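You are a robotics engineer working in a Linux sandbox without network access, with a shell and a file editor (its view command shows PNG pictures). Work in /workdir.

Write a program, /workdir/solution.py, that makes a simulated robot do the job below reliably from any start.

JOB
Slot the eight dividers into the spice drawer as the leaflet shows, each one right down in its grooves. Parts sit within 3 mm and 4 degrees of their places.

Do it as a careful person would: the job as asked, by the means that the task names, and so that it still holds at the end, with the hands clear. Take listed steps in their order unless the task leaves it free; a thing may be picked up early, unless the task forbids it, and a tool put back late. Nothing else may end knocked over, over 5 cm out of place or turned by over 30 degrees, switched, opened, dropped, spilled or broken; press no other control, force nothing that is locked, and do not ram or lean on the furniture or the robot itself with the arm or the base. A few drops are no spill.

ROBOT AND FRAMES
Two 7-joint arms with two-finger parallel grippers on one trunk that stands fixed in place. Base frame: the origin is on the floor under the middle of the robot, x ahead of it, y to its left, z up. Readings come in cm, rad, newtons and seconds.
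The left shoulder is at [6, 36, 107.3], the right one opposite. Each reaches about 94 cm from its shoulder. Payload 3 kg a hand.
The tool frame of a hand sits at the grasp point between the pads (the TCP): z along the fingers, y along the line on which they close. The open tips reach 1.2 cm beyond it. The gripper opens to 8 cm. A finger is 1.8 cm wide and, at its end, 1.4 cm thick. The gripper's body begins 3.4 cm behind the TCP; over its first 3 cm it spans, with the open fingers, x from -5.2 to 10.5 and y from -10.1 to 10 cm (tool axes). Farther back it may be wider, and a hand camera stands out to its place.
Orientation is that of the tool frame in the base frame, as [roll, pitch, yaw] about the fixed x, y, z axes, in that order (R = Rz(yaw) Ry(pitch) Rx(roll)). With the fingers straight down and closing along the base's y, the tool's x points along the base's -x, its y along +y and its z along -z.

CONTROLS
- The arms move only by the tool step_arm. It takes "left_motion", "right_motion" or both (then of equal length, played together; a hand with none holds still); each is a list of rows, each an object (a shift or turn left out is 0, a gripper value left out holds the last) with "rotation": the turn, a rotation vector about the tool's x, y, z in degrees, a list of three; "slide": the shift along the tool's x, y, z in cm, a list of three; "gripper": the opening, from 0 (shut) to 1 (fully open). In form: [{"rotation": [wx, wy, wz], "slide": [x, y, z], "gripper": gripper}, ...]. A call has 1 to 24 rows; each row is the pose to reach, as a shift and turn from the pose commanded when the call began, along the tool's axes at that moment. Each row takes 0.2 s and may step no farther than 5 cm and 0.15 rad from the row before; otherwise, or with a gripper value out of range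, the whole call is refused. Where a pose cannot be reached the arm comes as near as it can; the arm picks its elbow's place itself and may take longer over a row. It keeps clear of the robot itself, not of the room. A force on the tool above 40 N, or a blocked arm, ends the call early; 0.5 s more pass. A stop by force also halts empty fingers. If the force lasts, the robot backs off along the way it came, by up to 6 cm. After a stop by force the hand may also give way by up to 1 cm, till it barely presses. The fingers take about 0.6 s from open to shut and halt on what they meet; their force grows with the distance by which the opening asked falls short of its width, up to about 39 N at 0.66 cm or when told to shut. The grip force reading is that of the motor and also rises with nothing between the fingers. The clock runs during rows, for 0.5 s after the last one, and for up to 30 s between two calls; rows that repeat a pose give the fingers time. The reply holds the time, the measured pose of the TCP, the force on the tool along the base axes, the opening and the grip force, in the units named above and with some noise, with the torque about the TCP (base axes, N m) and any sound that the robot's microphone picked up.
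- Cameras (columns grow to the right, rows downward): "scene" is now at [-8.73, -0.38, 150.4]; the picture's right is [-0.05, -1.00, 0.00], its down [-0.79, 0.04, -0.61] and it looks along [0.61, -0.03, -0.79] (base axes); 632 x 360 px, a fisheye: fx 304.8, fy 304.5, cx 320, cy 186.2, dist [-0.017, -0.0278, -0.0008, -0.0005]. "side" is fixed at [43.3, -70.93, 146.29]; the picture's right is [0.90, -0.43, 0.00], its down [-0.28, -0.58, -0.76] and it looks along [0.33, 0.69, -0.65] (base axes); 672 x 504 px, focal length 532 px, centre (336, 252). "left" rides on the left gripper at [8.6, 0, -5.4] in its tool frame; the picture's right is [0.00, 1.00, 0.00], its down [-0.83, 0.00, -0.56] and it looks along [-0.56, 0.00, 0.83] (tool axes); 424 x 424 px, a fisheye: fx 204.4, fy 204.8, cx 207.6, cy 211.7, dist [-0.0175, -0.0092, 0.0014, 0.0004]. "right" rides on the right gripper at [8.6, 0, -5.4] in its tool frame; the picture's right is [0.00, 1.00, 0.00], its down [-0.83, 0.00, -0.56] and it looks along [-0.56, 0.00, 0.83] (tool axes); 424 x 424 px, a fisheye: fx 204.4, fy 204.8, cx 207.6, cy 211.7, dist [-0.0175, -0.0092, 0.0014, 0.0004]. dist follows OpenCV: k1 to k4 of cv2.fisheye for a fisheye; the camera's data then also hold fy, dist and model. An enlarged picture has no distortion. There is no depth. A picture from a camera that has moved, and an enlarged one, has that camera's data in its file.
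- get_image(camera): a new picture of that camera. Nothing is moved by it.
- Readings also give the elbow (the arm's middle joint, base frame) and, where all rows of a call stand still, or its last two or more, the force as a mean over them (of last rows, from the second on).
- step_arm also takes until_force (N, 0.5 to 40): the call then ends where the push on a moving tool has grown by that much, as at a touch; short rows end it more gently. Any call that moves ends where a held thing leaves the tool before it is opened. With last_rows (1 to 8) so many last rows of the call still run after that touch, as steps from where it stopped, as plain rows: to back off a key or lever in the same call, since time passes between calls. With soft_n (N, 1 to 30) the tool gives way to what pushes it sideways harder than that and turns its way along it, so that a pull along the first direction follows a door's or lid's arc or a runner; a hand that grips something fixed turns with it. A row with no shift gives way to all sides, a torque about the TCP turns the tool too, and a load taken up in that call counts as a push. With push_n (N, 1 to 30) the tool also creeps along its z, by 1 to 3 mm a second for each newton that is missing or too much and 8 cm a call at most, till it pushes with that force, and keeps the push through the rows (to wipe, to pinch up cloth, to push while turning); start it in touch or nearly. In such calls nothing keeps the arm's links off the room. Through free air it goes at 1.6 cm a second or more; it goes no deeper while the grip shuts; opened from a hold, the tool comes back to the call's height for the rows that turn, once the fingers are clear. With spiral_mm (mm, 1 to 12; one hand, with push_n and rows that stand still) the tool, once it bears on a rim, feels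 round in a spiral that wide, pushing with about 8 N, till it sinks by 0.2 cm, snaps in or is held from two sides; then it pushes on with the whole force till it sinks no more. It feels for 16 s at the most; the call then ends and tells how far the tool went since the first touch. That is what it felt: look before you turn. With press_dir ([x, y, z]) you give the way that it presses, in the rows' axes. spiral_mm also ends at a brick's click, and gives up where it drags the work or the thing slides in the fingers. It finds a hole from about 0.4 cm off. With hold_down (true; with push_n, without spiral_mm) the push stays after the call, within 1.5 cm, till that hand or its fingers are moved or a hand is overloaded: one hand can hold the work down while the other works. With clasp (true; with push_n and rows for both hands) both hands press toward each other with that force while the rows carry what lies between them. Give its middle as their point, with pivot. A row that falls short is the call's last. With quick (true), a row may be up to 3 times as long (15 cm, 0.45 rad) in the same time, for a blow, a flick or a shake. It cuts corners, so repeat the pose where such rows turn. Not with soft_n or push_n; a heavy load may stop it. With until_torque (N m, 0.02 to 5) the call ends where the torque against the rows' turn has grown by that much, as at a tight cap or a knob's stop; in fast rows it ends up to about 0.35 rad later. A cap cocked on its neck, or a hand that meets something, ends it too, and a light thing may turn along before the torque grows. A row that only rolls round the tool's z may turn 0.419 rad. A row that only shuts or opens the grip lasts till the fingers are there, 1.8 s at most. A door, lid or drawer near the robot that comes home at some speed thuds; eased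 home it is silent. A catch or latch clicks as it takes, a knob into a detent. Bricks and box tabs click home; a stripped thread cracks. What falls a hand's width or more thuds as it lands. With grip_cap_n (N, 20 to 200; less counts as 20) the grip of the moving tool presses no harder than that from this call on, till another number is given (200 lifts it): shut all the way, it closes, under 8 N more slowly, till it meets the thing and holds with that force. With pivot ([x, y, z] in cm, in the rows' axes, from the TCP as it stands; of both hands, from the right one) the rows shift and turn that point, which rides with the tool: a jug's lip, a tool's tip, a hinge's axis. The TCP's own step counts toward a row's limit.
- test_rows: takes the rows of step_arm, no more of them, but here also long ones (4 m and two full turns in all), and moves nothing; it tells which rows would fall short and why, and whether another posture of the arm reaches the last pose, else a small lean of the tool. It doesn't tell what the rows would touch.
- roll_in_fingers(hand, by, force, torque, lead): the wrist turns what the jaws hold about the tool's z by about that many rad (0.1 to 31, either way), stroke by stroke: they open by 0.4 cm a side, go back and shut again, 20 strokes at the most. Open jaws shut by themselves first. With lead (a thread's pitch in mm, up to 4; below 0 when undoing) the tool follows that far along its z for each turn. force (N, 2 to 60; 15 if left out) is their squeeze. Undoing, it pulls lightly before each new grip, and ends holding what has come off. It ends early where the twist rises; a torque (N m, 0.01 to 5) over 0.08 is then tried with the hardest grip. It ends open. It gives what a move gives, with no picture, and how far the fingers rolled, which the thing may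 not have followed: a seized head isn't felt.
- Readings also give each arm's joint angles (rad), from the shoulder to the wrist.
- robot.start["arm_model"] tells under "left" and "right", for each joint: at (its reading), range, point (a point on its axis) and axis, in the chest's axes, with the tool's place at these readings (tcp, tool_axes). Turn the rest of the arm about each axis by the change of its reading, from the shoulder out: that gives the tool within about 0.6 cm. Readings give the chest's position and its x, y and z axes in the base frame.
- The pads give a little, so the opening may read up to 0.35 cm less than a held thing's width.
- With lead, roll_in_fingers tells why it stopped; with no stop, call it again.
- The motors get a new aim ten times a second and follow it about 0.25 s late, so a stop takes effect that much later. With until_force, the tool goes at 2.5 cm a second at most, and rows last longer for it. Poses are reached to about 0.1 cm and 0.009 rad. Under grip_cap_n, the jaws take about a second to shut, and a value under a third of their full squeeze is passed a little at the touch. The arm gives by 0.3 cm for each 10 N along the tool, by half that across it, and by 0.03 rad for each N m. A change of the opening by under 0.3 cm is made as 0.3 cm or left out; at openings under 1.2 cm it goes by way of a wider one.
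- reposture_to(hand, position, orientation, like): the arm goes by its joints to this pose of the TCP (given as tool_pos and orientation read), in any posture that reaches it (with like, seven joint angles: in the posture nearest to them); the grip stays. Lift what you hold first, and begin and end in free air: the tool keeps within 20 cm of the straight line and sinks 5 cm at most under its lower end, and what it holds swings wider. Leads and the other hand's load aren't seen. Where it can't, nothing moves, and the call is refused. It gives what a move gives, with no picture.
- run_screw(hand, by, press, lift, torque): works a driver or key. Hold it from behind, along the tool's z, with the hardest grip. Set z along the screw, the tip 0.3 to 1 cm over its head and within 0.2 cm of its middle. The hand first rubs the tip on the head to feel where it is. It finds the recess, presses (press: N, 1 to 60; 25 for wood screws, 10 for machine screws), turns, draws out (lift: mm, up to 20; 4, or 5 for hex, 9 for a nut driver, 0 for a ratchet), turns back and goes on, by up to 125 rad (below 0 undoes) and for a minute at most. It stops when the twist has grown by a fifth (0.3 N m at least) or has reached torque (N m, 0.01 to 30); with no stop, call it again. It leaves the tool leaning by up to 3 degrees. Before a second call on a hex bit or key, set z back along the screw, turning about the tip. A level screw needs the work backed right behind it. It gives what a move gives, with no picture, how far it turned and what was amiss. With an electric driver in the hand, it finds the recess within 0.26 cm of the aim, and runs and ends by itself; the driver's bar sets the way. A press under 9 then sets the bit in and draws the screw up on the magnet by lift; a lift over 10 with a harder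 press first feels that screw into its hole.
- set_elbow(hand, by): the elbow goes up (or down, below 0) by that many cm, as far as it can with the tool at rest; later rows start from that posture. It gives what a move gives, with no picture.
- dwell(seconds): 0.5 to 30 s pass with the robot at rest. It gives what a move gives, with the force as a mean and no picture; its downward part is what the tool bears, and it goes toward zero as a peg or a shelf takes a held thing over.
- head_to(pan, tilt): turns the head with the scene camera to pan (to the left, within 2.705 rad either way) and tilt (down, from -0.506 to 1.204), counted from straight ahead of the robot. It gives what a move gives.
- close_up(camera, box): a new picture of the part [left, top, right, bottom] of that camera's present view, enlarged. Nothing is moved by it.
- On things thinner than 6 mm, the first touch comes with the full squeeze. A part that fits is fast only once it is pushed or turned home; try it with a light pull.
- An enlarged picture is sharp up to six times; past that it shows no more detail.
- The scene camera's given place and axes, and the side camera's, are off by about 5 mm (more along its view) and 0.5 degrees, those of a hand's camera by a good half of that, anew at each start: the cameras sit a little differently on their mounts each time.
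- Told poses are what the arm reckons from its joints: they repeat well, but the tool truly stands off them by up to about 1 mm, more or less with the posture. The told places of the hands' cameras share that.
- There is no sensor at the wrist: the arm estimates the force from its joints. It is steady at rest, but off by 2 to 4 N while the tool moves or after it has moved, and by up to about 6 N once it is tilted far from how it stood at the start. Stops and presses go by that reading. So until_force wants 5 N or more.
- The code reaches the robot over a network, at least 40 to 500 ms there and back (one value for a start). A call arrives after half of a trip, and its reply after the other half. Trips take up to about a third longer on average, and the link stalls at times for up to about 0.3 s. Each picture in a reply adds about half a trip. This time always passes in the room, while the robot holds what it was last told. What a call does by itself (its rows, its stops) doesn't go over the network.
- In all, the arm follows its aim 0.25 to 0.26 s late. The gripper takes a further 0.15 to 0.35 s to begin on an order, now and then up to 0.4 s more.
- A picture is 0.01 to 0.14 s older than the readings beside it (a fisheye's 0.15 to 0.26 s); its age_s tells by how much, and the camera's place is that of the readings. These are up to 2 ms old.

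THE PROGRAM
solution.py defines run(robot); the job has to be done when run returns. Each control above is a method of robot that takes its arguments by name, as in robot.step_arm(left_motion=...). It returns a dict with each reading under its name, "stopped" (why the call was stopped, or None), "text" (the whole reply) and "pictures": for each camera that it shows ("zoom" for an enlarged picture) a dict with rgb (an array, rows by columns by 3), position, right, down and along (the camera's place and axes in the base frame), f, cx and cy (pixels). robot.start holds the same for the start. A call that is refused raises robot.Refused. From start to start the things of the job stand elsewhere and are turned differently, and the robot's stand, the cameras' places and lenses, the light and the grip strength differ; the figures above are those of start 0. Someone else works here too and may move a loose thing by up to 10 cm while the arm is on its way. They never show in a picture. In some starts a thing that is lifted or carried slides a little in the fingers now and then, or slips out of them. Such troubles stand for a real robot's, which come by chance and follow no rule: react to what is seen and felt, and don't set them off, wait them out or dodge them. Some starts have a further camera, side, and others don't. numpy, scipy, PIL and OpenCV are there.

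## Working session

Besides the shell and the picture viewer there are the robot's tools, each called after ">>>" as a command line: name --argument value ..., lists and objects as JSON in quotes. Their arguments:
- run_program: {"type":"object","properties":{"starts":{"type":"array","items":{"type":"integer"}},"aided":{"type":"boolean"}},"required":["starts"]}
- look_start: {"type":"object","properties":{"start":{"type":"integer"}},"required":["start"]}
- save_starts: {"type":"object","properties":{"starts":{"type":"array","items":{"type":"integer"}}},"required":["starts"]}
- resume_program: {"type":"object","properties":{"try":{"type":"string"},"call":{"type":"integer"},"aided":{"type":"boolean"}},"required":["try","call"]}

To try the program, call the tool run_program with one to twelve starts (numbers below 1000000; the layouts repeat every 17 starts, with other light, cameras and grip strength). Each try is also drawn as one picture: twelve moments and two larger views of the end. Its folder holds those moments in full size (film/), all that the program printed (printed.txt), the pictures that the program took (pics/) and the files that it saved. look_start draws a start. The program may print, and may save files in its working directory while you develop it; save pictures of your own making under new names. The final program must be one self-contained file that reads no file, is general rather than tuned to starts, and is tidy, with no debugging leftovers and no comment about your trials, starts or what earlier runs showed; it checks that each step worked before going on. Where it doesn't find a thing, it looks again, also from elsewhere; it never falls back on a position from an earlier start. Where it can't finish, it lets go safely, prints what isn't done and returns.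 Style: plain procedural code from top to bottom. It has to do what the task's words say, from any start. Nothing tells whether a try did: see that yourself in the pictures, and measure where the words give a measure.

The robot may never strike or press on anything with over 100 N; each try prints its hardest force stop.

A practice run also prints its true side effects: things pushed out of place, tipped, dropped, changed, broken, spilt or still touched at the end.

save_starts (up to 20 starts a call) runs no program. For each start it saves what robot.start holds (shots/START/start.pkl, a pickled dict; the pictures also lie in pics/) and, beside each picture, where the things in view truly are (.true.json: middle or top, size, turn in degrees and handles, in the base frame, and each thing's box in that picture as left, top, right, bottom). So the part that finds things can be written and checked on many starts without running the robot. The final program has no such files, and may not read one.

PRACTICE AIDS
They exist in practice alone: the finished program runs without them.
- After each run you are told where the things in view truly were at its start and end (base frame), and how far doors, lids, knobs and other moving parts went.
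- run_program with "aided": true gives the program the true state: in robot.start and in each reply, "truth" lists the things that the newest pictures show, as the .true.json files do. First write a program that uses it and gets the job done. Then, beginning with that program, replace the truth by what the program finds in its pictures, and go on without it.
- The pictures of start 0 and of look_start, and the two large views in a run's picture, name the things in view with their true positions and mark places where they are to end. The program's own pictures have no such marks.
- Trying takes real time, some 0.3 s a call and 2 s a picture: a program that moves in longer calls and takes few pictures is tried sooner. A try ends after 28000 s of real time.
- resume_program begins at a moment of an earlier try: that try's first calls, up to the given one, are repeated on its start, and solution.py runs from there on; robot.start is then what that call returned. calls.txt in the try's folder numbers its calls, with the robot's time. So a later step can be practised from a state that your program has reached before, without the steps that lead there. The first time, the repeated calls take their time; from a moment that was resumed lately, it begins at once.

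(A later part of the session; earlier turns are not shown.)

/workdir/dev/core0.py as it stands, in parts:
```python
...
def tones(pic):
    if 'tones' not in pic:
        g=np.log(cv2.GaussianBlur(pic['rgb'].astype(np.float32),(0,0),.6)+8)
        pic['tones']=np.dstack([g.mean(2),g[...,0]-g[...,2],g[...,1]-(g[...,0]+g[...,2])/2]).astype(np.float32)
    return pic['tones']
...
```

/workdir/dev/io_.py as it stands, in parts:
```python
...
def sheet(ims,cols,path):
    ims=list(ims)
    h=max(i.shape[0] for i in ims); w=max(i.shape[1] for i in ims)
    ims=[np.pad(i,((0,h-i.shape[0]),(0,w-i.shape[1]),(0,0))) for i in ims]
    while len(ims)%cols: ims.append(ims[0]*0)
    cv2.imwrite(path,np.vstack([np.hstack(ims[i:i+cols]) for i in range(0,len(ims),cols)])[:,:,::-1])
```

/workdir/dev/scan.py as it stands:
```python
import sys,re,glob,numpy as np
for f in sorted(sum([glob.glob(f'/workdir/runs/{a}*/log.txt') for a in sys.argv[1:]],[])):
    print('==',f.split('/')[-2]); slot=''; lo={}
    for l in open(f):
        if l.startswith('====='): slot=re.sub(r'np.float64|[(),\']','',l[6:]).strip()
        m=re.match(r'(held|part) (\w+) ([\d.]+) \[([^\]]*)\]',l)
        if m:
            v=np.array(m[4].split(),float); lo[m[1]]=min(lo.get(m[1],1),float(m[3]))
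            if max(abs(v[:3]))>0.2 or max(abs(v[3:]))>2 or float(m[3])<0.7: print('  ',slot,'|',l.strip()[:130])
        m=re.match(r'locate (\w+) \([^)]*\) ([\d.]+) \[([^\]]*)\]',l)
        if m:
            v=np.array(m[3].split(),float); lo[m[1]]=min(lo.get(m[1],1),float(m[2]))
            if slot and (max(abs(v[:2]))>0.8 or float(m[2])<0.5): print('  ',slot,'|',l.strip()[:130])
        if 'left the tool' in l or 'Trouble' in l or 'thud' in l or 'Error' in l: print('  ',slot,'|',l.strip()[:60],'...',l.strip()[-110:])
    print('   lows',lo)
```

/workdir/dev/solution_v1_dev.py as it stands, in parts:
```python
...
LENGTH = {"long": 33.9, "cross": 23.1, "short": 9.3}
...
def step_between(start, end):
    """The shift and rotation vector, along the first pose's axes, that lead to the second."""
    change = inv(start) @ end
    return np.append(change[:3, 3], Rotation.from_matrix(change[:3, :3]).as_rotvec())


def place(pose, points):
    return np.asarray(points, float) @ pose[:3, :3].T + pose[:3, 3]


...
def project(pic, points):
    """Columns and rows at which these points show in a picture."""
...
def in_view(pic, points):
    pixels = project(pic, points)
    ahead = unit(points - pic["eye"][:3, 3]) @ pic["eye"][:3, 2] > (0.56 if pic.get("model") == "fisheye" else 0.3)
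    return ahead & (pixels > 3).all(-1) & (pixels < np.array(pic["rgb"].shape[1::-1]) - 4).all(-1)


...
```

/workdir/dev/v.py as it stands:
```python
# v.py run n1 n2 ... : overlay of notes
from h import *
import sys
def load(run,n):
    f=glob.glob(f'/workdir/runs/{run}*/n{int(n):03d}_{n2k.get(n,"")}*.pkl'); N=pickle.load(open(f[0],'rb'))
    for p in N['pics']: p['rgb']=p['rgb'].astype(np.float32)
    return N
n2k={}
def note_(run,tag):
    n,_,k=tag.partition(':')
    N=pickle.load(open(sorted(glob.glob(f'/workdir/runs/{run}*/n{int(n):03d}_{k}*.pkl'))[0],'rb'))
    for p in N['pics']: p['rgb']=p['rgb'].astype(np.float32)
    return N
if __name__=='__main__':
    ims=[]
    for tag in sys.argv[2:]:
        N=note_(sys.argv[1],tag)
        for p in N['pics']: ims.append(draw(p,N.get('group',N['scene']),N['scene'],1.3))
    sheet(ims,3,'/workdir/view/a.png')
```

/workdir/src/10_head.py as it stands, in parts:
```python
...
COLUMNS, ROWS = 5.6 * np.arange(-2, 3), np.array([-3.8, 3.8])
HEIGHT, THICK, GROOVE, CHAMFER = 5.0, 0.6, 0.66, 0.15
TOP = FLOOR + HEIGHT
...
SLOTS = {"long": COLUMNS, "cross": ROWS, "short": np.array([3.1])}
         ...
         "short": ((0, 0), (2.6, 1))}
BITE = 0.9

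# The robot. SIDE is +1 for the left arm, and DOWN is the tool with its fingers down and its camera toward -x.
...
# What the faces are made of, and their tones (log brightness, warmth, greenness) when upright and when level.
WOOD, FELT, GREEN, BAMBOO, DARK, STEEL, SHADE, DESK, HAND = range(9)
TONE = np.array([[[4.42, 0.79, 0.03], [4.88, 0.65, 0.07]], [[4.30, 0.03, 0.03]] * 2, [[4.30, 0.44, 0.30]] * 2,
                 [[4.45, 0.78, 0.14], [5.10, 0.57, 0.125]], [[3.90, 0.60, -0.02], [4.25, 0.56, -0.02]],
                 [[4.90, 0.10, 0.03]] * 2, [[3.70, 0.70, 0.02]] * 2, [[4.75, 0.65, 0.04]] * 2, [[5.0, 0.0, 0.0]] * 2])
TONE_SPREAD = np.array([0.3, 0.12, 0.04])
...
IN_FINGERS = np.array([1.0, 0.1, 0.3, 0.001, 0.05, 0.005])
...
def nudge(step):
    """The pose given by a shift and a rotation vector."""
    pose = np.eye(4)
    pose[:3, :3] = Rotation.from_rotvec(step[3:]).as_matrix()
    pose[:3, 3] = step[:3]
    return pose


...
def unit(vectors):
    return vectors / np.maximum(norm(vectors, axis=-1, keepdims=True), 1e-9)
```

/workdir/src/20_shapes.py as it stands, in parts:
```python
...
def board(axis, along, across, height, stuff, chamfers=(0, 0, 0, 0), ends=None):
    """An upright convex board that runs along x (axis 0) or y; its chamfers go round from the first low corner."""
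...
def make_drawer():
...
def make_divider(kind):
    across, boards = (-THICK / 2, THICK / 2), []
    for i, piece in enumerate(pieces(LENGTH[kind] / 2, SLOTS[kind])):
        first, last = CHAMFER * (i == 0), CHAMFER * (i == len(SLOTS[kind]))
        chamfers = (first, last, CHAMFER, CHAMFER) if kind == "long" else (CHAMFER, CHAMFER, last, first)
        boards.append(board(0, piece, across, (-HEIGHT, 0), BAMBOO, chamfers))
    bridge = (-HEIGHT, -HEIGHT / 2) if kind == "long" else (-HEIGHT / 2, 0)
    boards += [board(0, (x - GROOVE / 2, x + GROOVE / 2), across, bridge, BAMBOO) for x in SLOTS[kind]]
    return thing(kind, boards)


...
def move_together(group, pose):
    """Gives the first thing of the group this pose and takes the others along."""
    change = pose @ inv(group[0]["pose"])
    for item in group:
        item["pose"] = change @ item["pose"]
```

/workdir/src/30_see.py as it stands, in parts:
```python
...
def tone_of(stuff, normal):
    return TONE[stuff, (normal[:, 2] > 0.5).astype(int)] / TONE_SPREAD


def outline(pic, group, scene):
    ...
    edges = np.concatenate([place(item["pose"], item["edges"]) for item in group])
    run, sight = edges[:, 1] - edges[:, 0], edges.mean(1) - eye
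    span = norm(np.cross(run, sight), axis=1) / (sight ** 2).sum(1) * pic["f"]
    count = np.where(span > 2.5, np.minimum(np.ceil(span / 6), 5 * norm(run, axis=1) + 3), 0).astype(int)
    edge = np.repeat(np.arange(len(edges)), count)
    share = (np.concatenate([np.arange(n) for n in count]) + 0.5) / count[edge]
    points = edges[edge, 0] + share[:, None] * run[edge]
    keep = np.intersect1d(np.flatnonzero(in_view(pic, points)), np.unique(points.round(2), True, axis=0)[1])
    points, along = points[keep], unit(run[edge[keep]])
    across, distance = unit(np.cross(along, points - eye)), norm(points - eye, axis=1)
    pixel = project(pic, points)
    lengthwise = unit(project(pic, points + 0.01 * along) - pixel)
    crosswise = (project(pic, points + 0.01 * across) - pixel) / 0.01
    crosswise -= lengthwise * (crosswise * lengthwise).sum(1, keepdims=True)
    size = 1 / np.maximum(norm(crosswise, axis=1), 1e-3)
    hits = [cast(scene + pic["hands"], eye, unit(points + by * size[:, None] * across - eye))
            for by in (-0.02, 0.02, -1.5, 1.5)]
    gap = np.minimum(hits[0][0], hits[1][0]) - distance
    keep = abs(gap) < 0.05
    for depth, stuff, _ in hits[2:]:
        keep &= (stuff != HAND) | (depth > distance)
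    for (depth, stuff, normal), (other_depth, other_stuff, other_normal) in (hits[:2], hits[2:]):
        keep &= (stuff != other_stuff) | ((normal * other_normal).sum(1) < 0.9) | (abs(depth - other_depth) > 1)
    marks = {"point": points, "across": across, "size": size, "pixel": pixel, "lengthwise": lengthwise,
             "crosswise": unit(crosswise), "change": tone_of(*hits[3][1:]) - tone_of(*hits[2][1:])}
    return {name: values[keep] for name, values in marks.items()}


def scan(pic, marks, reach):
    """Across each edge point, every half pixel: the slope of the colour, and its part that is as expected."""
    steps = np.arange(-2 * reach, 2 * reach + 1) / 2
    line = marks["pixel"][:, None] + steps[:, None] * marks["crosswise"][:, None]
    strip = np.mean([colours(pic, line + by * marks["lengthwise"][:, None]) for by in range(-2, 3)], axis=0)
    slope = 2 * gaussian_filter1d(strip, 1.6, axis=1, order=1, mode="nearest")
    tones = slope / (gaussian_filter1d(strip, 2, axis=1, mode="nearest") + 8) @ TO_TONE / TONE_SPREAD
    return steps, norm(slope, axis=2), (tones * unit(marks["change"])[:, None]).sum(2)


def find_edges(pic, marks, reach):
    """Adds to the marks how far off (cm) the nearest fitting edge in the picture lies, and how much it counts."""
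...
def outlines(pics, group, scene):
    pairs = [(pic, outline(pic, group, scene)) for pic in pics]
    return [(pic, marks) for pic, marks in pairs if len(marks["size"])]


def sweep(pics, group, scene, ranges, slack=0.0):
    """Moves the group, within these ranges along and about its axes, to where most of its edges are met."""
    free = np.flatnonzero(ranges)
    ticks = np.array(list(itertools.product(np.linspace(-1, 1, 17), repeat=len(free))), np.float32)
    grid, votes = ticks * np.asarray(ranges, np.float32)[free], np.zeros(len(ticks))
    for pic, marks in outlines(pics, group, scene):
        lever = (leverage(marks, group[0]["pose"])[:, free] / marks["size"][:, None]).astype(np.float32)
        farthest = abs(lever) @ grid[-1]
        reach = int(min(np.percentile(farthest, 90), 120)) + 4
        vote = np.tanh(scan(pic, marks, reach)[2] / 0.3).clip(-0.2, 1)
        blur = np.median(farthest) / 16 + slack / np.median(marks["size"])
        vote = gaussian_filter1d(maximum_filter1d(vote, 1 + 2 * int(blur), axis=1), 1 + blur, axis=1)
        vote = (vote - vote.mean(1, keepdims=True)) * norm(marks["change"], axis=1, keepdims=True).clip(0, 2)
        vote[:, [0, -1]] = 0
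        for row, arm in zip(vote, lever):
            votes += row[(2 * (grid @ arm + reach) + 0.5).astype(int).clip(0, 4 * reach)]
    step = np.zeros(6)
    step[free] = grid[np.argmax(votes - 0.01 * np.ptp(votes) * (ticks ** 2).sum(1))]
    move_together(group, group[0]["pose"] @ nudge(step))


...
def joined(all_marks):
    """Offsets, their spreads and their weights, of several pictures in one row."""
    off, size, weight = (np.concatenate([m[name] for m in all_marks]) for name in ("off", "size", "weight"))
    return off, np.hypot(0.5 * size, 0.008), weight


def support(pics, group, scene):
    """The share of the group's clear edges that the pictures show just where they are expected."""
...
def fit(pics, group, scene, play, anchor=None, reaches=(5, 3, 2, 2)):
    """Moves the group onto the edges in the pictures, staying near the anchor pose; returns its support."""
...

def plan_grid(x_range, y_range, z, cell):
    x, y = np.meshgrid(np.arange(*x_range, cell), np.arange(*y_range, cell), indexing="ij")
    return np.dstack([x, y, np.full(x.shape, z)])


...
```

```bash
cd /workdir; for s in 24 25 26 27 28 29 30 31 32 33 37 39; do echo -n "$s: "; grep -E '^(edge|spot)' runs/010_start$s/log.txt | awk '/^edge/{printf "%.1f %.2f; ",$2,$3} /^spot/{print}'; done; python3 dev/scan.py 010 | grep -E '==|lows|locate|held long' | cut -c1-170; grep calibrate runs/010*/log.txt | sed 's/np.float64//g' | cut -c10-170
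```

```text
24: 56.9 0.29; 61.9 0.02; spot [-7.5  2.  -5. ] [7.5 7.5 3.2 4.9 6.3 7.4 4.3 7.5] 255
25: 56.9 0.51; 57.2 0.30; spot [-7.5 -2.   0. ] [7.5 7.5 5.8 7.  7.5 7.5 6.3 7.5] 124
26: 56.6 0.45; 57.4 0.19; spot [-12.   0.  10.] [7.5 7.5 6.2 7.2 7.5 7.5 6.5 7.5] 387
27: 56.9 0.45; 56.9 0.45; spot [-12.   0.  -5.] [7.5 7.5 6.7 7.  7.  7.  6.2 7.5] 279
28: 57.7 0.02; 60.9 0.03; spot [-4.5  4.   5. ] [7.5 7.  5.5 7.  7.5 7.5 1.9 7.5] 75
29: 56.9 0.39; 68.0 0.10; spot [-3.  0.  0.] [   7.5    4.2   -1.6   -1.     3.5    6.7 -103.     6.8] 4
30: 59.1 0.01; 61.3 0.01; spot [-4.5  2.   5. ] [7.5 7.1 3.9 6.1 7.  7.5 3.4 7.5] 65
31: 60.2 0.06; 60.1 0.05; spot [-7.5  2.  -5. ] [7.5 7.5 5.2 7.  7.5 7.5 4.7 7.5] 138
32: 57.5 0.04; 56.6 0.38; spot [ -9.  -2. -30.] [7.2 7.  6.5 7.5 7.5 7.5 6.9 7.5] 322
33: 63.0 0.03; 62.3 0.19; spot [-4.5  2.   0. ] [7.5 7.5 4.9 5.2 6.9 7.5 4.6 6.7] 26
37: 56.7 0.42; 57.3 0.22; spot [-9. -2.  0.] [7.5 7.5 6.5 7.5 7.5 7.5 5.9 7.5] 89
39: 56.7 0.51; 56.9 0.34; spot [-9. -2.  0.] [7.5 7.5 6.1 7.1 7.5 7.5 5.9 7.5] 59
== 010_start24
   lows {'stand': 0.75, 'drawer': 0.78, 'part': 0.86, 'held': 0.62}
== 010_start25
   lows {'stand': 0.56, 'drawer': 0.75, 'part': 0.81, 'held': 0.65}
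== 010_start26
   lows {'stand': 0.62, 'drawer': 0.78, 'part': 0.86, 'held': 0.73}
== 010_start27
   lows {'stand': 0.65, 'drawer': 0.77, 'part': 0.84, 'held': 0.63}
== 010_start28
   lows {'stand': 0.66, 'drawer': 0.75, 'part': 0.9, 'held': 0.79}
== 010_start29
   lows {'stand': 0.61, 'drawer': 0.75, 'part': 0.84, 'held': 0.38}
== 010_start30
   lows {'stand': 0.71, 'drawer': 0.74, 'part': 0.87, 'held': 0.54}
== 010_start31
   lows {'stand': 0.66, 'drawer': 0.74, 'part': 0.85, 'held': 0.69}
== 010_start32
   long 0.0 -3.8 0 60.5 | locate drawer (76.95 -6.58 74.02 | -178.84 0.02 -0.04) 0.87 [-1.6   0.28  0.06 -0.05 -0.03 16.83]
   lows {'stand': 0.73, 'drawer': 0.22, 'part': 0.91, 'held': 0.76}
== 010_start33
   lows {'stand': 0.7, 'drawer': 0.77, 'part': 0.9, 'held': 0.84}
== 010_start37
   lows {'stand': 0.64, 'drawer': 0.77, 'part': 0.88, 'held': 0.47}
== 010_start39
   long 0.0 3.8 0 101.5 | held long 0.81 [-0.02  0.05  0.32 -0.02  3.92  0.45] in drawer (0.02 3.75 12.69 | 179.98 2.16 -0.07)
   long 0.0 3.8 0 101.5 | held long 0.94 [-0.12  0.01 -0.29 -0.02 -3.48 -0.11] in drawer (0.20 3.78 11.12 | -179.95 -1.68 -0.09)
   lows {'stand': 0.68, 'drawer': 0.76, 'part': 0.86, 'held': 0.68}
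start24/log.txt:calibrate right [ 0.08  0.03 -0.02 -0.36 -0.26  0.02] (81.36 7.59 74.00 | -77.82 0.04 0.02) [(0.85), (0.87), (0.84)]
start24/log.txt:calibrate left [-0.44  0.09  0.3   0.18 -0.21 -0.05] (81.25 7.65 74.02 | -77.61 0.01 0.03) [(0.82), (0.74), (0.7)]
start25/log.txt:calibrate right [-0.    0.06 -0.23  0.38  0.13 -0.07] (75.93 8.31 73.98 | -89.07 -0.00 -0.02) [(0.88), (0.82), (0.71)]
start25/log.txt:calibrate left [ 0.27 -0.19  0.02 -0.01  0.41  0.09] (75.85 8.30 74.00 | -89.09 -0.07 0.04) [(0.86), (0.75), (0.8)]
start26/log.txt:calibrate right [ 0.21  0.17 -0.15 -0.12 -0.49 -0.37] (79.38 6.03 73.98 | -99.47 0.02 0.01) [(0.9), (0.84), (0.72)]
start26/log.txt:calibrate left [-0.01  0.3  -0.25 -0.2  -0.65 -0.06] (79.54 5.88 73.98 | -99.34 -0.02 0.02) [(0.87), (0.87), (0.73)]
start27/log.txt:calibrate right [ 0.2  -0.05 -0.63  0.17  0.36  0.01] (79.42 3.65 73.96 | -86.49 -0.03 0.06) [(0.88), (0.87), (0.69)]
start27/log.txt:calibrate left [-0.02 -0.09 -0.15 -0.71  0.21 -0.02] (79.34 3.89 73.99 | -86.49 -0.11 -0.01) [(0.86), (0.82), (0.69)]
start28/log.txt:calibrate right [ 0.15 -0.11 -0.25 -0.15 -0.3   0.04] (76.56 -1.48 73.99 | -96.25 -0.04 0.06) [(0.85), (0.7), (0.73)]
start28/log.txt:calibrate left [-0.47 -0.18  0.34  0.2  -0.58  0.05] (76.37 -1.60 74.02 | -96.13 -0.02 0.08) [(0.83), (0.88), (0.71)]
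start29/log.txt:calibrate right [-0.28  0.23 -0.1  -0.12 -0.58 -0.08] (81.53 10.79 73.99 | -90.63 -0.07 -0.01) [(0.79), (0.8), (0.76)]
start29/log.txt:calibrate left [-0.5  -0.23  0.41 -0.09 -0.3   0.13] (81.75 10.81 74.03 | -90.48 -0.08 0.08) [(0.85), (0.83), (0.71)]
start30/log.txt:calibrate right [ 0.27  0.19 -0.57 -0.31 -0.3  -0.1 ] (77.36 3.00 73.96 | -97.53 -0.05 -0.06) [(0.85), (0.75), (0.7)]
start30/log.txt:calibrate left [ 0.01 -0.01 -0.2  -0.03 -1.08 -0.01] (77.23 3.01 73.98 | -97.35 -0.12 -0.01) [(0.86), (0.86), (0.7)]
start31/log.txt:calibrate right [-0.64  0.19  0.73 -0.26 -0.02 -0.09] (78.65 2.86 74.05 | -83.97 0.03 -0.01) [(0.84), (0.79), (0.71)]
start31/log.txt:calibrate left [ 0.31  0.17  0.04  0.21  0.05 -0.05] (78.50 2.91 74.00 | -84.02 -0.01 0.05) [(0.79), (0.72), (0.71)]
start32/log.txt:calibrate right [ 0.14 -0.04 -0.2  -0.12 -0.12  0.07] (80.52 -6.93 73.99 | -169.45 -0.01 -0.03) [(0.8), (0.89), (0.86)]
start32/log.txt:calibrate left [-0.34  0.01 -0.04  0.21  0.15  0.03] (80.53 -7.10 74.00 | -169.49 -0.06 0.00) [(0.74), (0.88), (0.85)]
start33/log.txt:calibrate right [-0.01 -0.03 -0.4  -0.14 -0.06  0.03] (77.33 6.06 73.97 | -91.76 0.02 0.05) [(0.88), (0.85), (0.72)]
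start33/log.txt:calibrate left [-0.2  -0.07  0.53 -0.45 -0.96 -0.03] (77.37 5.97 74.04 | -91.39 -0.05 -0.02) [(0.84), (0.69), (0.72)]
start37/log.txt:calibrate right [-0.03  0.04 -0.04 -0.   -0.77 -0.05] (76.90 6.24 74.00 | -89.93 -0.00 -0.02) [(0.89), (0.83), (0.73)]
start37/log.txt:calibrate left [-0.1  -0.08  0.06  0.11 -0.39  0.05] (77.04 6.17 74.00 | -89.87 -0.03 0.07) [(0.84), (0.69), (0.74)]
start39/log.txt:calibrate right [ 0.04 -0.01 -0.05 -0.06 -0.06 -0.02] (77.33 6.75 74.00 | -92.61 -0.01 -0.01) [(0.9), (0.87), (0.75)]
start39/log.txt:calibrate left [ 0.31  0.21 -0.24  0.49 -0.47 -0.15] (77.31 6.43 73.98 | -92.58 -0.11 -0.03) [(0.85), (0.74), (0.71)]
```

```bash
cd /workdir; cat > dev/t7.py <<'E'
from v import *
import os
for run in sys.argv[1:]:
  for f in sorted(glob.glob(f'runs/{run}/n*_held.pkl')):
    N=pickle.load(open(f,'rb')); part=N['group'][0]; T=N['pics'][0].get('truth') or []
    c=place(part['pose'],[0,0,-2.5]); cb=place(N['before'],[0,0,-2.5]); D=N['scene'][0]['pose']
    t=min(T,key=lambda t:norm(np.array(t['centre'])-c)); d=[t for t in T if t['name']=='spice drawer']
    R=part['pose'][:3,:3]; ed=place(D,[0,-1.9,3.4])-d[0]['centre'] if d else 0
    print(os.path.basename(f)[:4],part['kind'],'after',np.round((c-t['centre']-ed)@R,2),'before',np.round((cb-t['centre']-ed)@R,2),'pitch',np.round(step_between(N['before'],part['pose'])[4],3),{k:v for k,v in t.items() if k not in('name','centre','box','yaw')})
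E
python3 dev/t7.py 010_start39
```

```text
n016 long after [ 0.09 -0.03  0.05] before [0.09 0.06 0.04] pitch -0.006 {'size': [33.9, 0.6, 5.0], 'tilt': 0, 'foot_top_z': [81.3, 86.5]}
n019 long after [-0.02  0.    0.04] before [-0.02 -0.04  0.03] pitch 0.003 {'size': [33.9, 0.6, 5.0], 'tilt': 0, 'foot_top_z': [80.2, 85.4]}
n022 long after [0.08 0.04 0.03] before [0.08 0.05 0.04] pitch 0.001 {'size': [33.9, 0.6, 5.0], 'tilt': 1, 'foot_top_z': [78.4, 83.6]}
n027 long after [0.08 0.05 0.29] before [ 0.2   0.   -0.02] pitch 0.039 {'size': [33.9, 0.6, 5.0], 'tilt': 0, 'foot_top_z': [81.4, 86.4]}
n030 long after [-0.03  0.02  0.02] before [0.01 0.01 0.31] pitch -0.035 {'size': [33.9, 0.6, 5.0], 'tilt': 2, 'foot_top_z': [79.5, 85.7]}
n033 long after [0.01 0.02 0.08] before [0.04 0.02 0.07] pitch 0.002 {'size': [33.9, 0.6, 5.0], 'tilt': 0, 'foot_top_z': [78.5, 83.6]}
n038 cross after [0.06 0.03 0.11] before [ 0.01 -0.12 -0.03] pitch -0.01 {'size': [23.1, 0.6, 5.0], 'tilt': 0, 'foot_top_z': [81.3, 86.3]}
n041 cross after [0.06 0.02 0.07] before [0.07 0.03 0.1 ] pitch 0.001 {'size': [23.1, 0.6, 5.0], 'tilt': 0, 'foot_top_z': [80.2, 85.3]}
n044 cross after [ 0.    0.05 -0.06] before [0.06 0.02 0.11] pitch 0.015 {'size': [23.1, 0.6, 5.0], 'tilt': 0, 'foot_top_z': [78.6, 83.7]}
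n049 cross after [ 0.02 -0.01  0.04] before [ 0.03 -0.16  0.04] pitch -0.001 {'size': [23.1, 0.6, 5.0], 'tilt': 0, 'foot_top_z': [81.5, 86.6]}
n052 cross after [ 0.02 -0.    0.02] before [ 0.05  0.01 -0.01] pitch -0.002 {'size': [23.1, 0.6, 5.0], 'tilt': 0, 'foot_top_z': [80.3, 85.4]}
n055 cross after [ 0.    0.01 -0.07] before [ 0.04 -0.02  0.09] pitch 0.013 {'size': [23.1, 0.6, 5.0], 'tilt': 1, 'foot_top_z': [78.4, 83.6]}
n060 cross after [ 0.03 -0.04  0.03] before [ 0.19 -0.22 -0.05] pitch -0.003 {'size': [23.1, 0.6, 5.0], 'tilt': 0, 'foot_top_z': [81.4, 86.5]}
n063 cross after [-0.   -0.06  0.05] before [-0.05 -0.04  0.04] pitch 0.0 {'size': [23.1, 0.6, 5.0], 'tilt': 0, 'foot_top_z': [80.3, 85.3]}
n066 cross after [-0.03 -0.07 -0.04] before [ 0.04 -0.1   0.07] pitch 0.013 {'size': [23.1, 0.6, 5.0], 'tilt': 0, 'foot_top_z': [78.5, 83.6]}
n071 cross after [ 0.08 -0.05  0.05] before [ 0.18 -0.22 -0.06] pitch -0.001 {'size': [23.1, 0.6, 5.0], 'tilt': 0, 'foot_top_z': [81.4, 86.5]}
n074 cross after [ 0.09 -0.    0.02] before [0.1  0.02 0.03] pitch -0.0 {'size': [23.1, 0.6, 5.0], 'tilt': 0, 'foot_top_z': [80.4, 85.4]}
n077 cross after [-0.    0.   -0.08] before [-0.   -0.03  0.03] pitch 0.009 {'size': [23.1, 0.6, 5.0], 'tilt': 0, 'foot_top_z': [78.4, 83.5]}
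n082 short after [ 0.06 -0.06 -0.07] before [ 0.01 -0.15 -0.04] pitch -0.009 {'size': [9.3, 0.6, 5.0], 'tilt': 0, 'foot_top_z': [81.4, 86.4]}
n085 short after [ 0.13  0.01 -0.12] before [ 0.16  0.03 -0.06] pitch 0.014 {'size': [9.3, 0.6, 5.0], 'tilt': 1, 'foot_top_z': [80.4, 85.5]}
n088 short after [ 0.02  0.03 -0.12] before [ 0.04  0.03 -0.12] pitch 0.01 {'size': [9.3, 0.6, 5.0], 'tilt': 0, 'foot_top_z': [78.7, 83.8]}
n093 short after [-0.07  0.01 -0.04] before [0.26 0.06 0.03] pitch 0.037 {'size': [9.3, 0.6, 5.0], 'tilt': 0, 'foot_top_z': [81.5, 86.5]}
n096 short after [ 0.03 -0.   -0.08] before [-0.04 -0.02 -0.15] pitch -0.016 {'size': [9.3, 0.6, 5.0], 'tilt': 2, 'foot_top_z': [80.3, 85.6]}
n099 short after [-0.06  0.02 -0.08] before [ 0.    0.03 -0.05] pitch 0.015 {'size': [9.3, 0.6, 5.0], 'tilt': 1, 'foot_top_z': [78.6, 83.8]}
```

```bash
cd /workdir; python3 dev/v.py 010_start39 27:held 93:held
```

```text
(no output)
```

View /workdir/view/a.png

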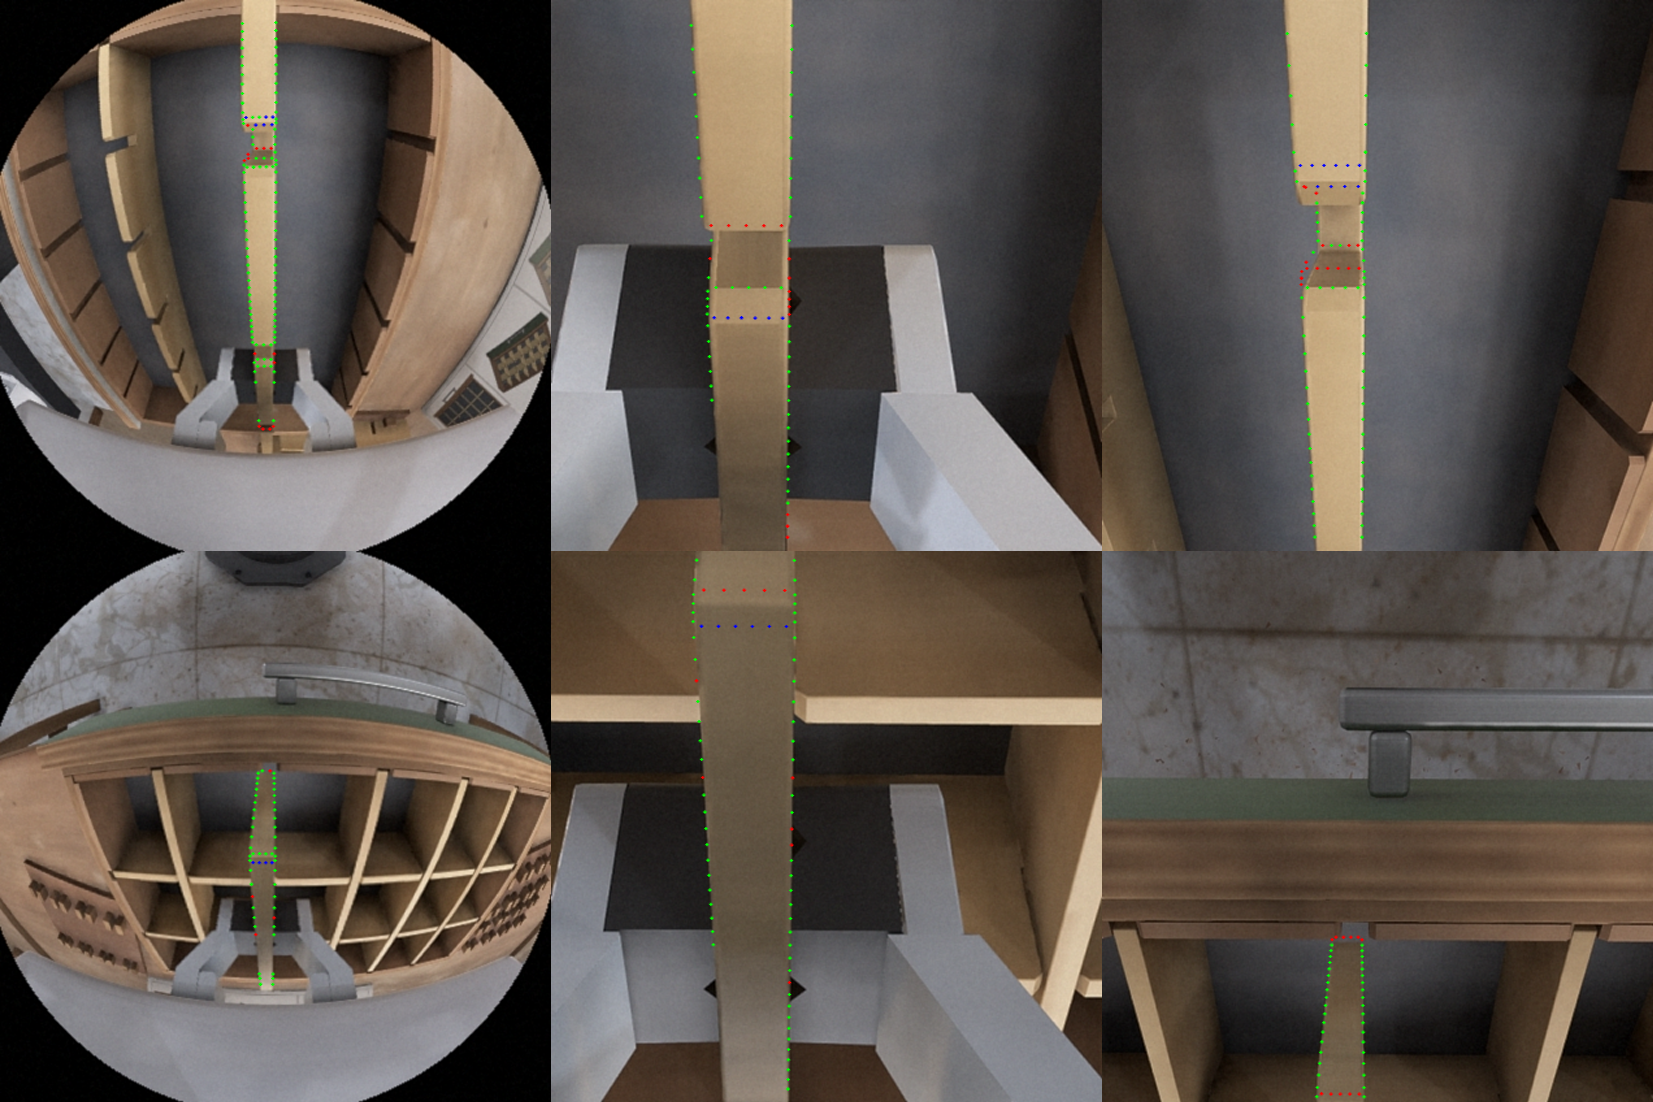

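```bash
cd /workdir; cat > dev/t7.py <<'E'
from v import *
import os
A=[];B=[]
for run in sorted(glob.glob('runs/'+sys.argv[1]+'*')):
  for i,f in enumerate(sorted(glob.glob(f'{run}/n*_held.pkl'))):
    N=pickle.load(open(f,'rb')); part=N['group'][0]; T=N['pics'][0].get('truth') or []
    c=place(part['pose'],[0,0,-2.5]); cb=place(N['before'],[0,0,-2.5]); D=N['scene'][0]['pose']
    t=min(T,key=lambda t:norm(np.array(t['centre'])-c)); d=[t for t in T if t['name']=='spice drawer']
    R=part['pose'][:3,:3]; ed=place(D,[0,-1.9,3.4])-d[0]['centre'] if d else 0
    a=(c-t['centre']-ed)@R; b=(cb-t['centre']-ed)@R; A.append(a); B.append(b)
    if max(abs(a))>.25 or max(abs(b))>.3 or t['tilt']>=2: print(run[-7:],os.path.basename(f)[:4],i%3,part['kind'],'after',np.round(a,2),'before',np.round(b,2),'pitch',np.round(step_between(N['before'],part['pose'])[4],3),t['tilt'],t['foot_top_z'])
print(np.std(A,0),np.std(B,0))
E
python3 dev/t7.py 010
```

```text
start25 n038 0 cross after [0.18 0.05 0.09] before [ 0.31 -0.01 -0.  ] pitch -0.006 0 [81.3, 86.5]
start26 n082 0 short after [ 0.12 -0.   -0.3 ] before [ 0.09 -0.12 -0.15] pitch 0.003 0 [81.4, 86.4]
start27 n044 2 cross after [ 0.06 -0.01 -0.21] before [ 0.08 -0.01 -0.15] pitch 0.005 2 [78.5, 84.2]
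start29 n060 0 cross after [ 0.1   0.03 -0.05] before [ 0.31  0.21 -0.07] pitch 0.004 0 [81.4, 86.4]
start30 n085 1 short after [ 0.05  0.03 -0.16] before [-0.09  0.03 -0.2 ] pitch -0.043 2 [80.4, 85.8]
start39 n027 0 long after [0.08 0.05 0.29] before [ 0.2   0.   -0.02] pitch 0.039 0 [81.4, 86.4]
start39 n030 1 long after [-0.03  0.02  0.02] before [0.01 0.01 0.31] pitch -0.035 2 [79.5, 85.7]
start39 n096 1 short after [ 0.03 -0.   -0.08] before [-0.04 -0.02 -0.15] pitch -0.016 2 [80.3, 85.6]
[0.05650259 0.04910216 0.07208449] [0.07846669 0.07143706 0.07155258]
```

```bash
cd /workdir; cat > dev/t8.py <<'E'
from v import *
ims=[]
for run,n in (('010_start25',41),('010_start26',63),('010_start27',74),('010_start30',52),('010_start26',85),('010_start30',85),('010_start31',96),('010_start27',96)):
    N=note_(run,f'{n}:held'); part=N['group'][0]; eye=N['pics'][0]['eye'][:3,3]
    sx=np.sign(place(inv(part['pose']),eye)[0])*LENGTH[part['kind']]/2
    for z in (0,-5):
        P=place(part['pose'],[sx,0,z]); ps=[p for p in N['pics'][::-1] if in_view(p,P[None])[0]]
        p=ps[0]; c=project(p,P); r=norm(P-eye); sc=260/(p['f']/r*1.6)
        M=np.array([[sc,0,130-sc*c[0]],[0,sc,130-sc*c[1]]]); im=cv2.warpAffine(p['rgb'],M,(260,260),flags=cv2.INTER_CUBIC).clip(0,255).astype(np.uint8)
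        for y in (-.4,.4):
            for q in ([sx,y,z],[sx-np.sign(sx)*.15,y,z],[sx,y,z+(.15 if z else -.15)]):
                u=project(p,place(part['pose'],q))*sc+M[:,2]; cv2.circle(im,tuple(u.round().astype(int)),2,(255,0,0) if q==[sx,y,z] else (0,255,0),-1)
        ims.append(im)
sheet(ims[::2]+ims[1::2],8,'view/a.png')
E
python3 dev/t8.py
```

```text
(no output)
```

View /workdir/view/a.png

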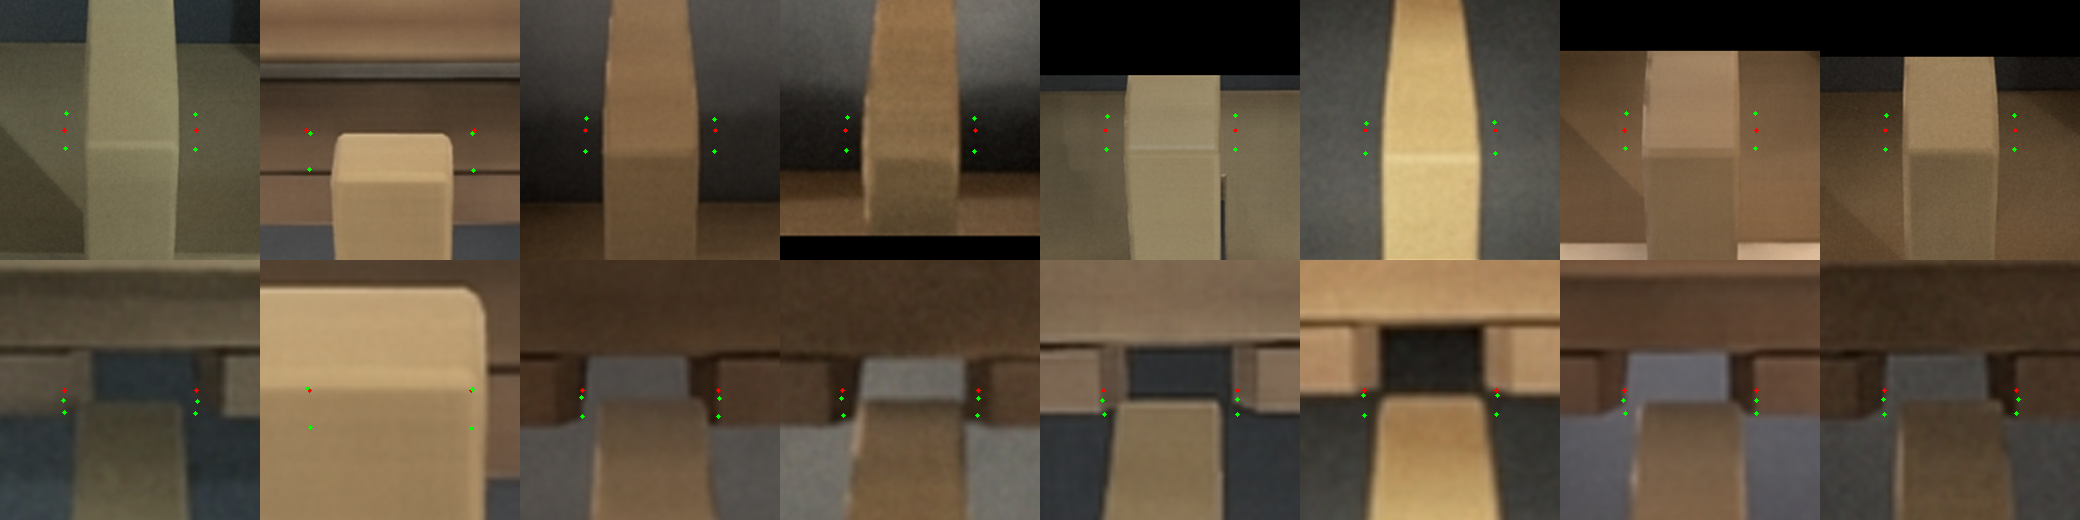

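```bash
cd /workdir; python3 - <<'E'
def sub(f,a,b):
    s=open(f).read(); assert a in s,(f,a); open(f,'w').write(s.replace(a,b))
sub('src/10_head.py','HEIGHT, THICK, GROOVE, CHAMFER = 5.0, 0.6, 0.66, 0.15','HEIGHT, THICK, GROOVE, CHAMFER, CORNER = 5.0, 0.6, 0.66, 0.15, 0.2')
sub('src/20_shapes.py','''        first, last = CHAMFER * (i == 0), CHAMFER * (i == len(SLOTS[kind]))
        chamfers = (first, last, CHAMFER, CHAMFER) if kind == "long" else (CHAMFER, CHAMFER, last, first)
''','''        first, last = CORNER * (i == 0), CORNER * (i == len(SLOTS[kind]))
        chamfers = (first, last, last or CHAMFER, first or CHAMFER)
        chamfers = chamfers if kind == "long" else chamfers[::-1]
''')
sub('src/30_see.py','(normal[:, 2] > 0.5)','(normal[:, 2] > 0.85)')
sub('src/30_see.py','''"change": tone_of(*hits[3][1:]) - tone_of(*hits[2][1:])}''','''"change": tone_of(*hits[3][1:]) - tone_of(*hits[2][1:]),
             "either": (hits[2][1] == BAMBOO) & (hits[3][1] == BAMBOO)}''')
sub('src/30_see.py','''    return steps, norm(slope, axis=2), (tones * unit(marks["change"])[:, None]).sum(2)
''','''    expected = (tones * unit(marks["change"])[:, None]).sum(2)
    return steps, norm(slope, axis=2), np.where(marks["either"][:, None], abs(tones[..., 0]), expected)
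''')
s=open('src/30_see.py').read()
i=s.index('def plan_grid')
s=s[:i]+'''def fit_held(pics, part, scene):
    """Moves a divider onto its edges in the pictures of the hand that holds it; returns its support."""
    group, tried = [{"pose": pics[0]["tool"], "edges": np.zeros((0, 2, 3))}, part], []
    sweep(pics, group, scene, (0, 0.35, 0, 0, 0, 0.012))
    expected = group[0]["pose"]
    for sweeps in ((), ((0.4, 0.2, 0.03),), ((1.4, 0.8, 0.14), (0.4, 0.2, 0.03))):
        move_together(group, expected)
        for along, up, pitch in sweeps:
            sweep(pics, group, scene, (along, 0, up, 0, pitch, 0))
        tried.append((fit(pics, group, scene, IN_FINGERS), part["pose"]))
    share, part["pose"] = max(tried, key=lambda trial: trial[0])
    return share


'''+s[i:]
open('src/30_see.py','w').write(s)
E
cat > dev/bench.py <<'E'
from v import *
import os,multiprocessing as mp
cv2.setNumThreads(1)
MODELS={k:make_divider(k) for k in LENGTH}; MODELS['drawer']=make_drawer()
def rebuild(N):
    for it in N['scene']:
        if it['kind'] in MODELS: it.update({k:v for k,v in MODELS[it['kind']].items() if k!='pose'})
def one(a):
    i,f,size=a
    N=pickle.load(open(f,'rb')); rebuild(N); part=N['group'][0]; T=N['pics'][0]['truth']
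    for p in N['pics']: p['rgb']=p['rgb'].astype(np.float32)
    D=N['scene'][0]['pose']; c=place(part['pose'],[0,0,-2.5])
    t=min(T,key=lambda t:norm(np.array(t['centre'])-c)); d=[t for t in T if t['name']=='spice drawer']
    ed=place(D,[0,-1.9,3.4])-d[0]['centre']
    rng=np.random.default_rng(i); tool_=N['pics'][0]['tool']
    part['pose']=tool_@nudge(rng.uniform(-1,1,6)*[1,0,.5,0,.1,0]*size)@inv(tool_)@N['before']
    sh=fit_held(N['pics'],part,N['scene'])
    R=part['pose'][:3,:3]; e=(place(part['pose'],[0,0,-2.5])-t['centre']-ed)@R
    L=LENGTH[part['kind']]; ep=(abs(R[2,0])*L-(t['foot_top_z'][1]-t['foot_top_z'][0]-5))/L
    return f[9:-9],part['kind'],e[0],e[1],e[2],ep,sh
if __name__=='__main__':
    size=float(sys.argv[1]); step=int(sys.argv[2]); fs=sorted(glob.glob('runs/010*/n*_held.pkl'))[::step]
    t=time.time()
    with mp.Pool(2) as P: R=P.map(one,[(i,f,size) for i,f in enumerate(fs)])
    for k in LENGTH:
        A=np.array([r[2:] for r in R if r[1]==k]); bad=(abs(A[:,0])>.17)|(abs(A[:,2])>.25)|(abs(A[:,3])>(.03 if k=='short' else .017))
        print(k,len(A),'bad',bad.sum(),'mean',A[~bad].mean(0).round(3),'sd',A[~bad].std(0).round(3),'minshare',A[~bad,4].min().round(2))
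        if len(sys.argv)>3:
            for r,b in zip([r for r in R if r[1]==k],bad):
                if b: print('    ',r[0],np.round(r[2:],3))
    print('%.0fs'%(time.time()-t))
E
export OMP_NUM_THREADS=1 OPENBLAS_NUM_THREADS=1; python3 dev/bench.py 0 2 v;  python3 dev/bench.py 1 2
```

```text
long 34 bad 7 mean [0.003 0.023 0.058 0.001 0.825] sd [0.042 0.037 0.069 0.006 0.028] minshare 0.73
     start26/n033 [-0.054 -0.021  0.425  0.031  0.837]
     start28/n033 [ 0.007 -0.055  0.117  0.019  0.829]
     start29/n027 [-0.001  0.034  0.305  0.016  0.87 ]
     start32/n019 [-0.084  0.035  0.445  0.028  0.79 ]
     start37/n016 [0.011 0.024 0.193 0.023 0.856]
     start37/n022 [-0.01  -0.     0.175  0.019  0.853]
     start39/n030 [-0.034  0.011  0.45  -0.012  0.815]
cross 53 bad 4 mean [ 0.002 -0.021  0.051  0.003  0.818] sd [0.072 0.049 0.068 0.007 0.067] minshare 0.54
     start26/n055 [-0.172 -0.066 -0.056 -0.002  0.808]
     start27/n055 [-0.031  0.015 -0.295  0.01   0.839]
     start30/n077 [-0.256  0.046 -0.033  0.009  0.782]
     start31/n063 [-0.3   -0.011  0.067  0.001  0.864]
short 21 bad 0 mean [ 0.008  0.01  -0.008  0.002  0.819] sd [0.048 0.055 0.07  0.008 0.068] minshare 0.64
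32s
long 34 bad 10 mean [0.008 0.027 0.047 0.001 0.827] sd [0.057 0.04  0.096 0.008 0.033] minshare 0.73
cross 53 bad 19 mean [ 0.013 -0.019  0.042  0.003  0.814] sd [0.064 0.053 0.084 0.007 0.085] minshare 0.48
short 21 bad 3 mean [-0.003  0.005 -0.018  0.004  0.825] sd [0.056 0.052 0.084 0.012 0.061] minshare 0.68
30s
```

```bash
cd /workdir; python3 - <<'E'
def sub(f,a,b):
    s=open(f).read(); assert a in s,(f,a); open(f,'w').write(s.replace(a,b))
sub('src/30_see.py','''        reach = int(min(np.percentile(farthest, 90), 120)) + 4
        vote = np.tanh(scan(pic, marks, reach)[2] / 0.3).clip(-0.2, 1)
        blur = np.median(farthest) / 16 + slack / np.median(marks["size"])
        vote = gaussian_filter1d(maximum_filter1d(vote, 1 + 2 * int(blur), axis=1), 1 + blur, axis=1)
        vote = (vote - vote.mean(1, keepdims=True)) * norm(marks["change"], axis=1, keepdims=True).clip(0, 2)
        vote[:, [0, -1]] = 0
        for row, arm in zip(vote, lever):
            votes += row[(2 * (grid @ arm + reach) + 0.5).astype(int).clip(0, 4 * reach)]
''','''        reach = int(min(farthest.max(), 160)) + 6
        steps, _, expected = scan(pic, marks, reach)
        weights = norm(marks["change"], axis=1).clip(0, 2) * marks["worth"]
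        for row, arm, blur, weight in zip(expected, lever, farthest / 16 + slack / marks["size"], weights):
            row = gaussian_filter1d(maximum_filter1d(np.tanh(row / 0.3).clip(-0.2, 1), 1 + 2 * int(blur)), 1 + blur)
            votes += weight * np.interp(grid @ arm, steps, row - row.mean(), 0, 0)
''')
sub('src/30_see.py','''             "either":''','''             "worth": np.where(norm(run[edge[keep_first]], axis=1) < 0.7, WORTH, 1), "either":''')
sub('src/30_see.py','''    points, along = points[keep], unit(run[edge[keep]])
''','''    points, along, keep_first = points[keep], unit(run[edge[keep]]), keep
''')
sub('src/10_head.py','BITE = 0.9','BITE = 0.9\nWORTH = 3')
sub('src/20_shapes.py','''        boards.append(board(0, piece, across, (-HEIGHT, 0), BAMBOO, chamfers))
''','''        boards.append(board(0, piece, across, (-HEIGHT, 0), BAMBOO, chamfers, SLOT if kind == "long" else None))
''')
sub('src/10_head.py','DESK, HAND = range(9)','DESK, HAND, SLOT = range(10)')
sub('src/10_head.py','[[5.0, 0.0, 0.0]] * 2])','[[5.0, 0.0, 0.0]] * 2,\n                 [[3.90, 0.78, 0.14]] * 2])')
sub('src/30_see.py','''        tried.append((fit(pics, group, scene, IN_FINGERS), part["pose"]))
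    share, part["pose"] = max(tried, key=lambda trial: trial[0])
''','''        share = fit(pics, group, scene, IN_FINGERS)
        found = [find_edges(pic, marks, 4) for pic, marks in outlines(pics, group, scene)]
        off, spread, weight = joined(found)
        worth = np.concatenate([m["worth"] for m in found])
        tried.append(((worth * weight * np.exp(-0.5 * (off / spread / np.sqrt(worth)) ** 2)).sum() / worth.sum(), part["pose"]))
    share, part["pose"] = max(tried, key=lambda trial: trial[0])
''')
E
export OMP_NUM_THREADS=1 OPENBLAS_NUM_THREADS=1; python3 dev/bench.py 0 2 v;  python3 dev/bench.py 1 2
```

```text
long 34 bad 1 mean [ 0.003  0.019  0.028 -0.002  0.677] sd [0.042 0.036 0.042 0.004 0.055] minshare 0.5
     start32/n019 [-0.178  0.022 -0.095  0.005  0.521]
cross 53 bad 9 mean [ 0.007 -0.016  0.052  0.002  0.592] sd [0.071 0.047 0.073 0.007 0.076] minshare 0.38
     start25/n071 [-0.708  0.003  0.089  0.005  0.676]
     start26/n049 [-0.43  -0.046  0.059  0.002  0.568]
     start26/n055 [-0.516 -0.065 -0.028  0.003  0.699]
     start26/n063 [-0.237 -0.1   -0.05   0.008  0.675]
     start26/n077 [-0.433 -0.064 -0.028 -0.001  0.621]
     start27/n041 [-0.02  -0.018  0.209  0.022  0.62 ]
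     start31/n063 [-0.302 -0.011  0.073  0.002  0.689]
     start37/n060 [-0.237 -0.08   0.033  0.003  0.624]
     start39/n044 [-0.048  0.06  -0.18   0.019  0.594]
short 21 bad 0 mean [ 0.     0.01  -0.006  0.003  0.569] sd [0.043 0.055 0.068 0.007 0.063] minshare 0.44
37s
long 34 bad 3 mean [ 0.004  0.02   0.028 -0.002  0.68 ] sd [0.043 0.037 0.043 0.004 0.046] minshare 0.51
cross 53 bad 19 mean [ 0.011 -0.014  0.048  0.003  0.584] sd [0.064 0.045 0.082 0.007 0.074] minshare 0.38
short 21 bad 1 mean [-0.008  0.006 -0.006  0.006  0.558] sd [0.056 0.052 0.091 0.013 0.068] minshare 0.4
39s
```

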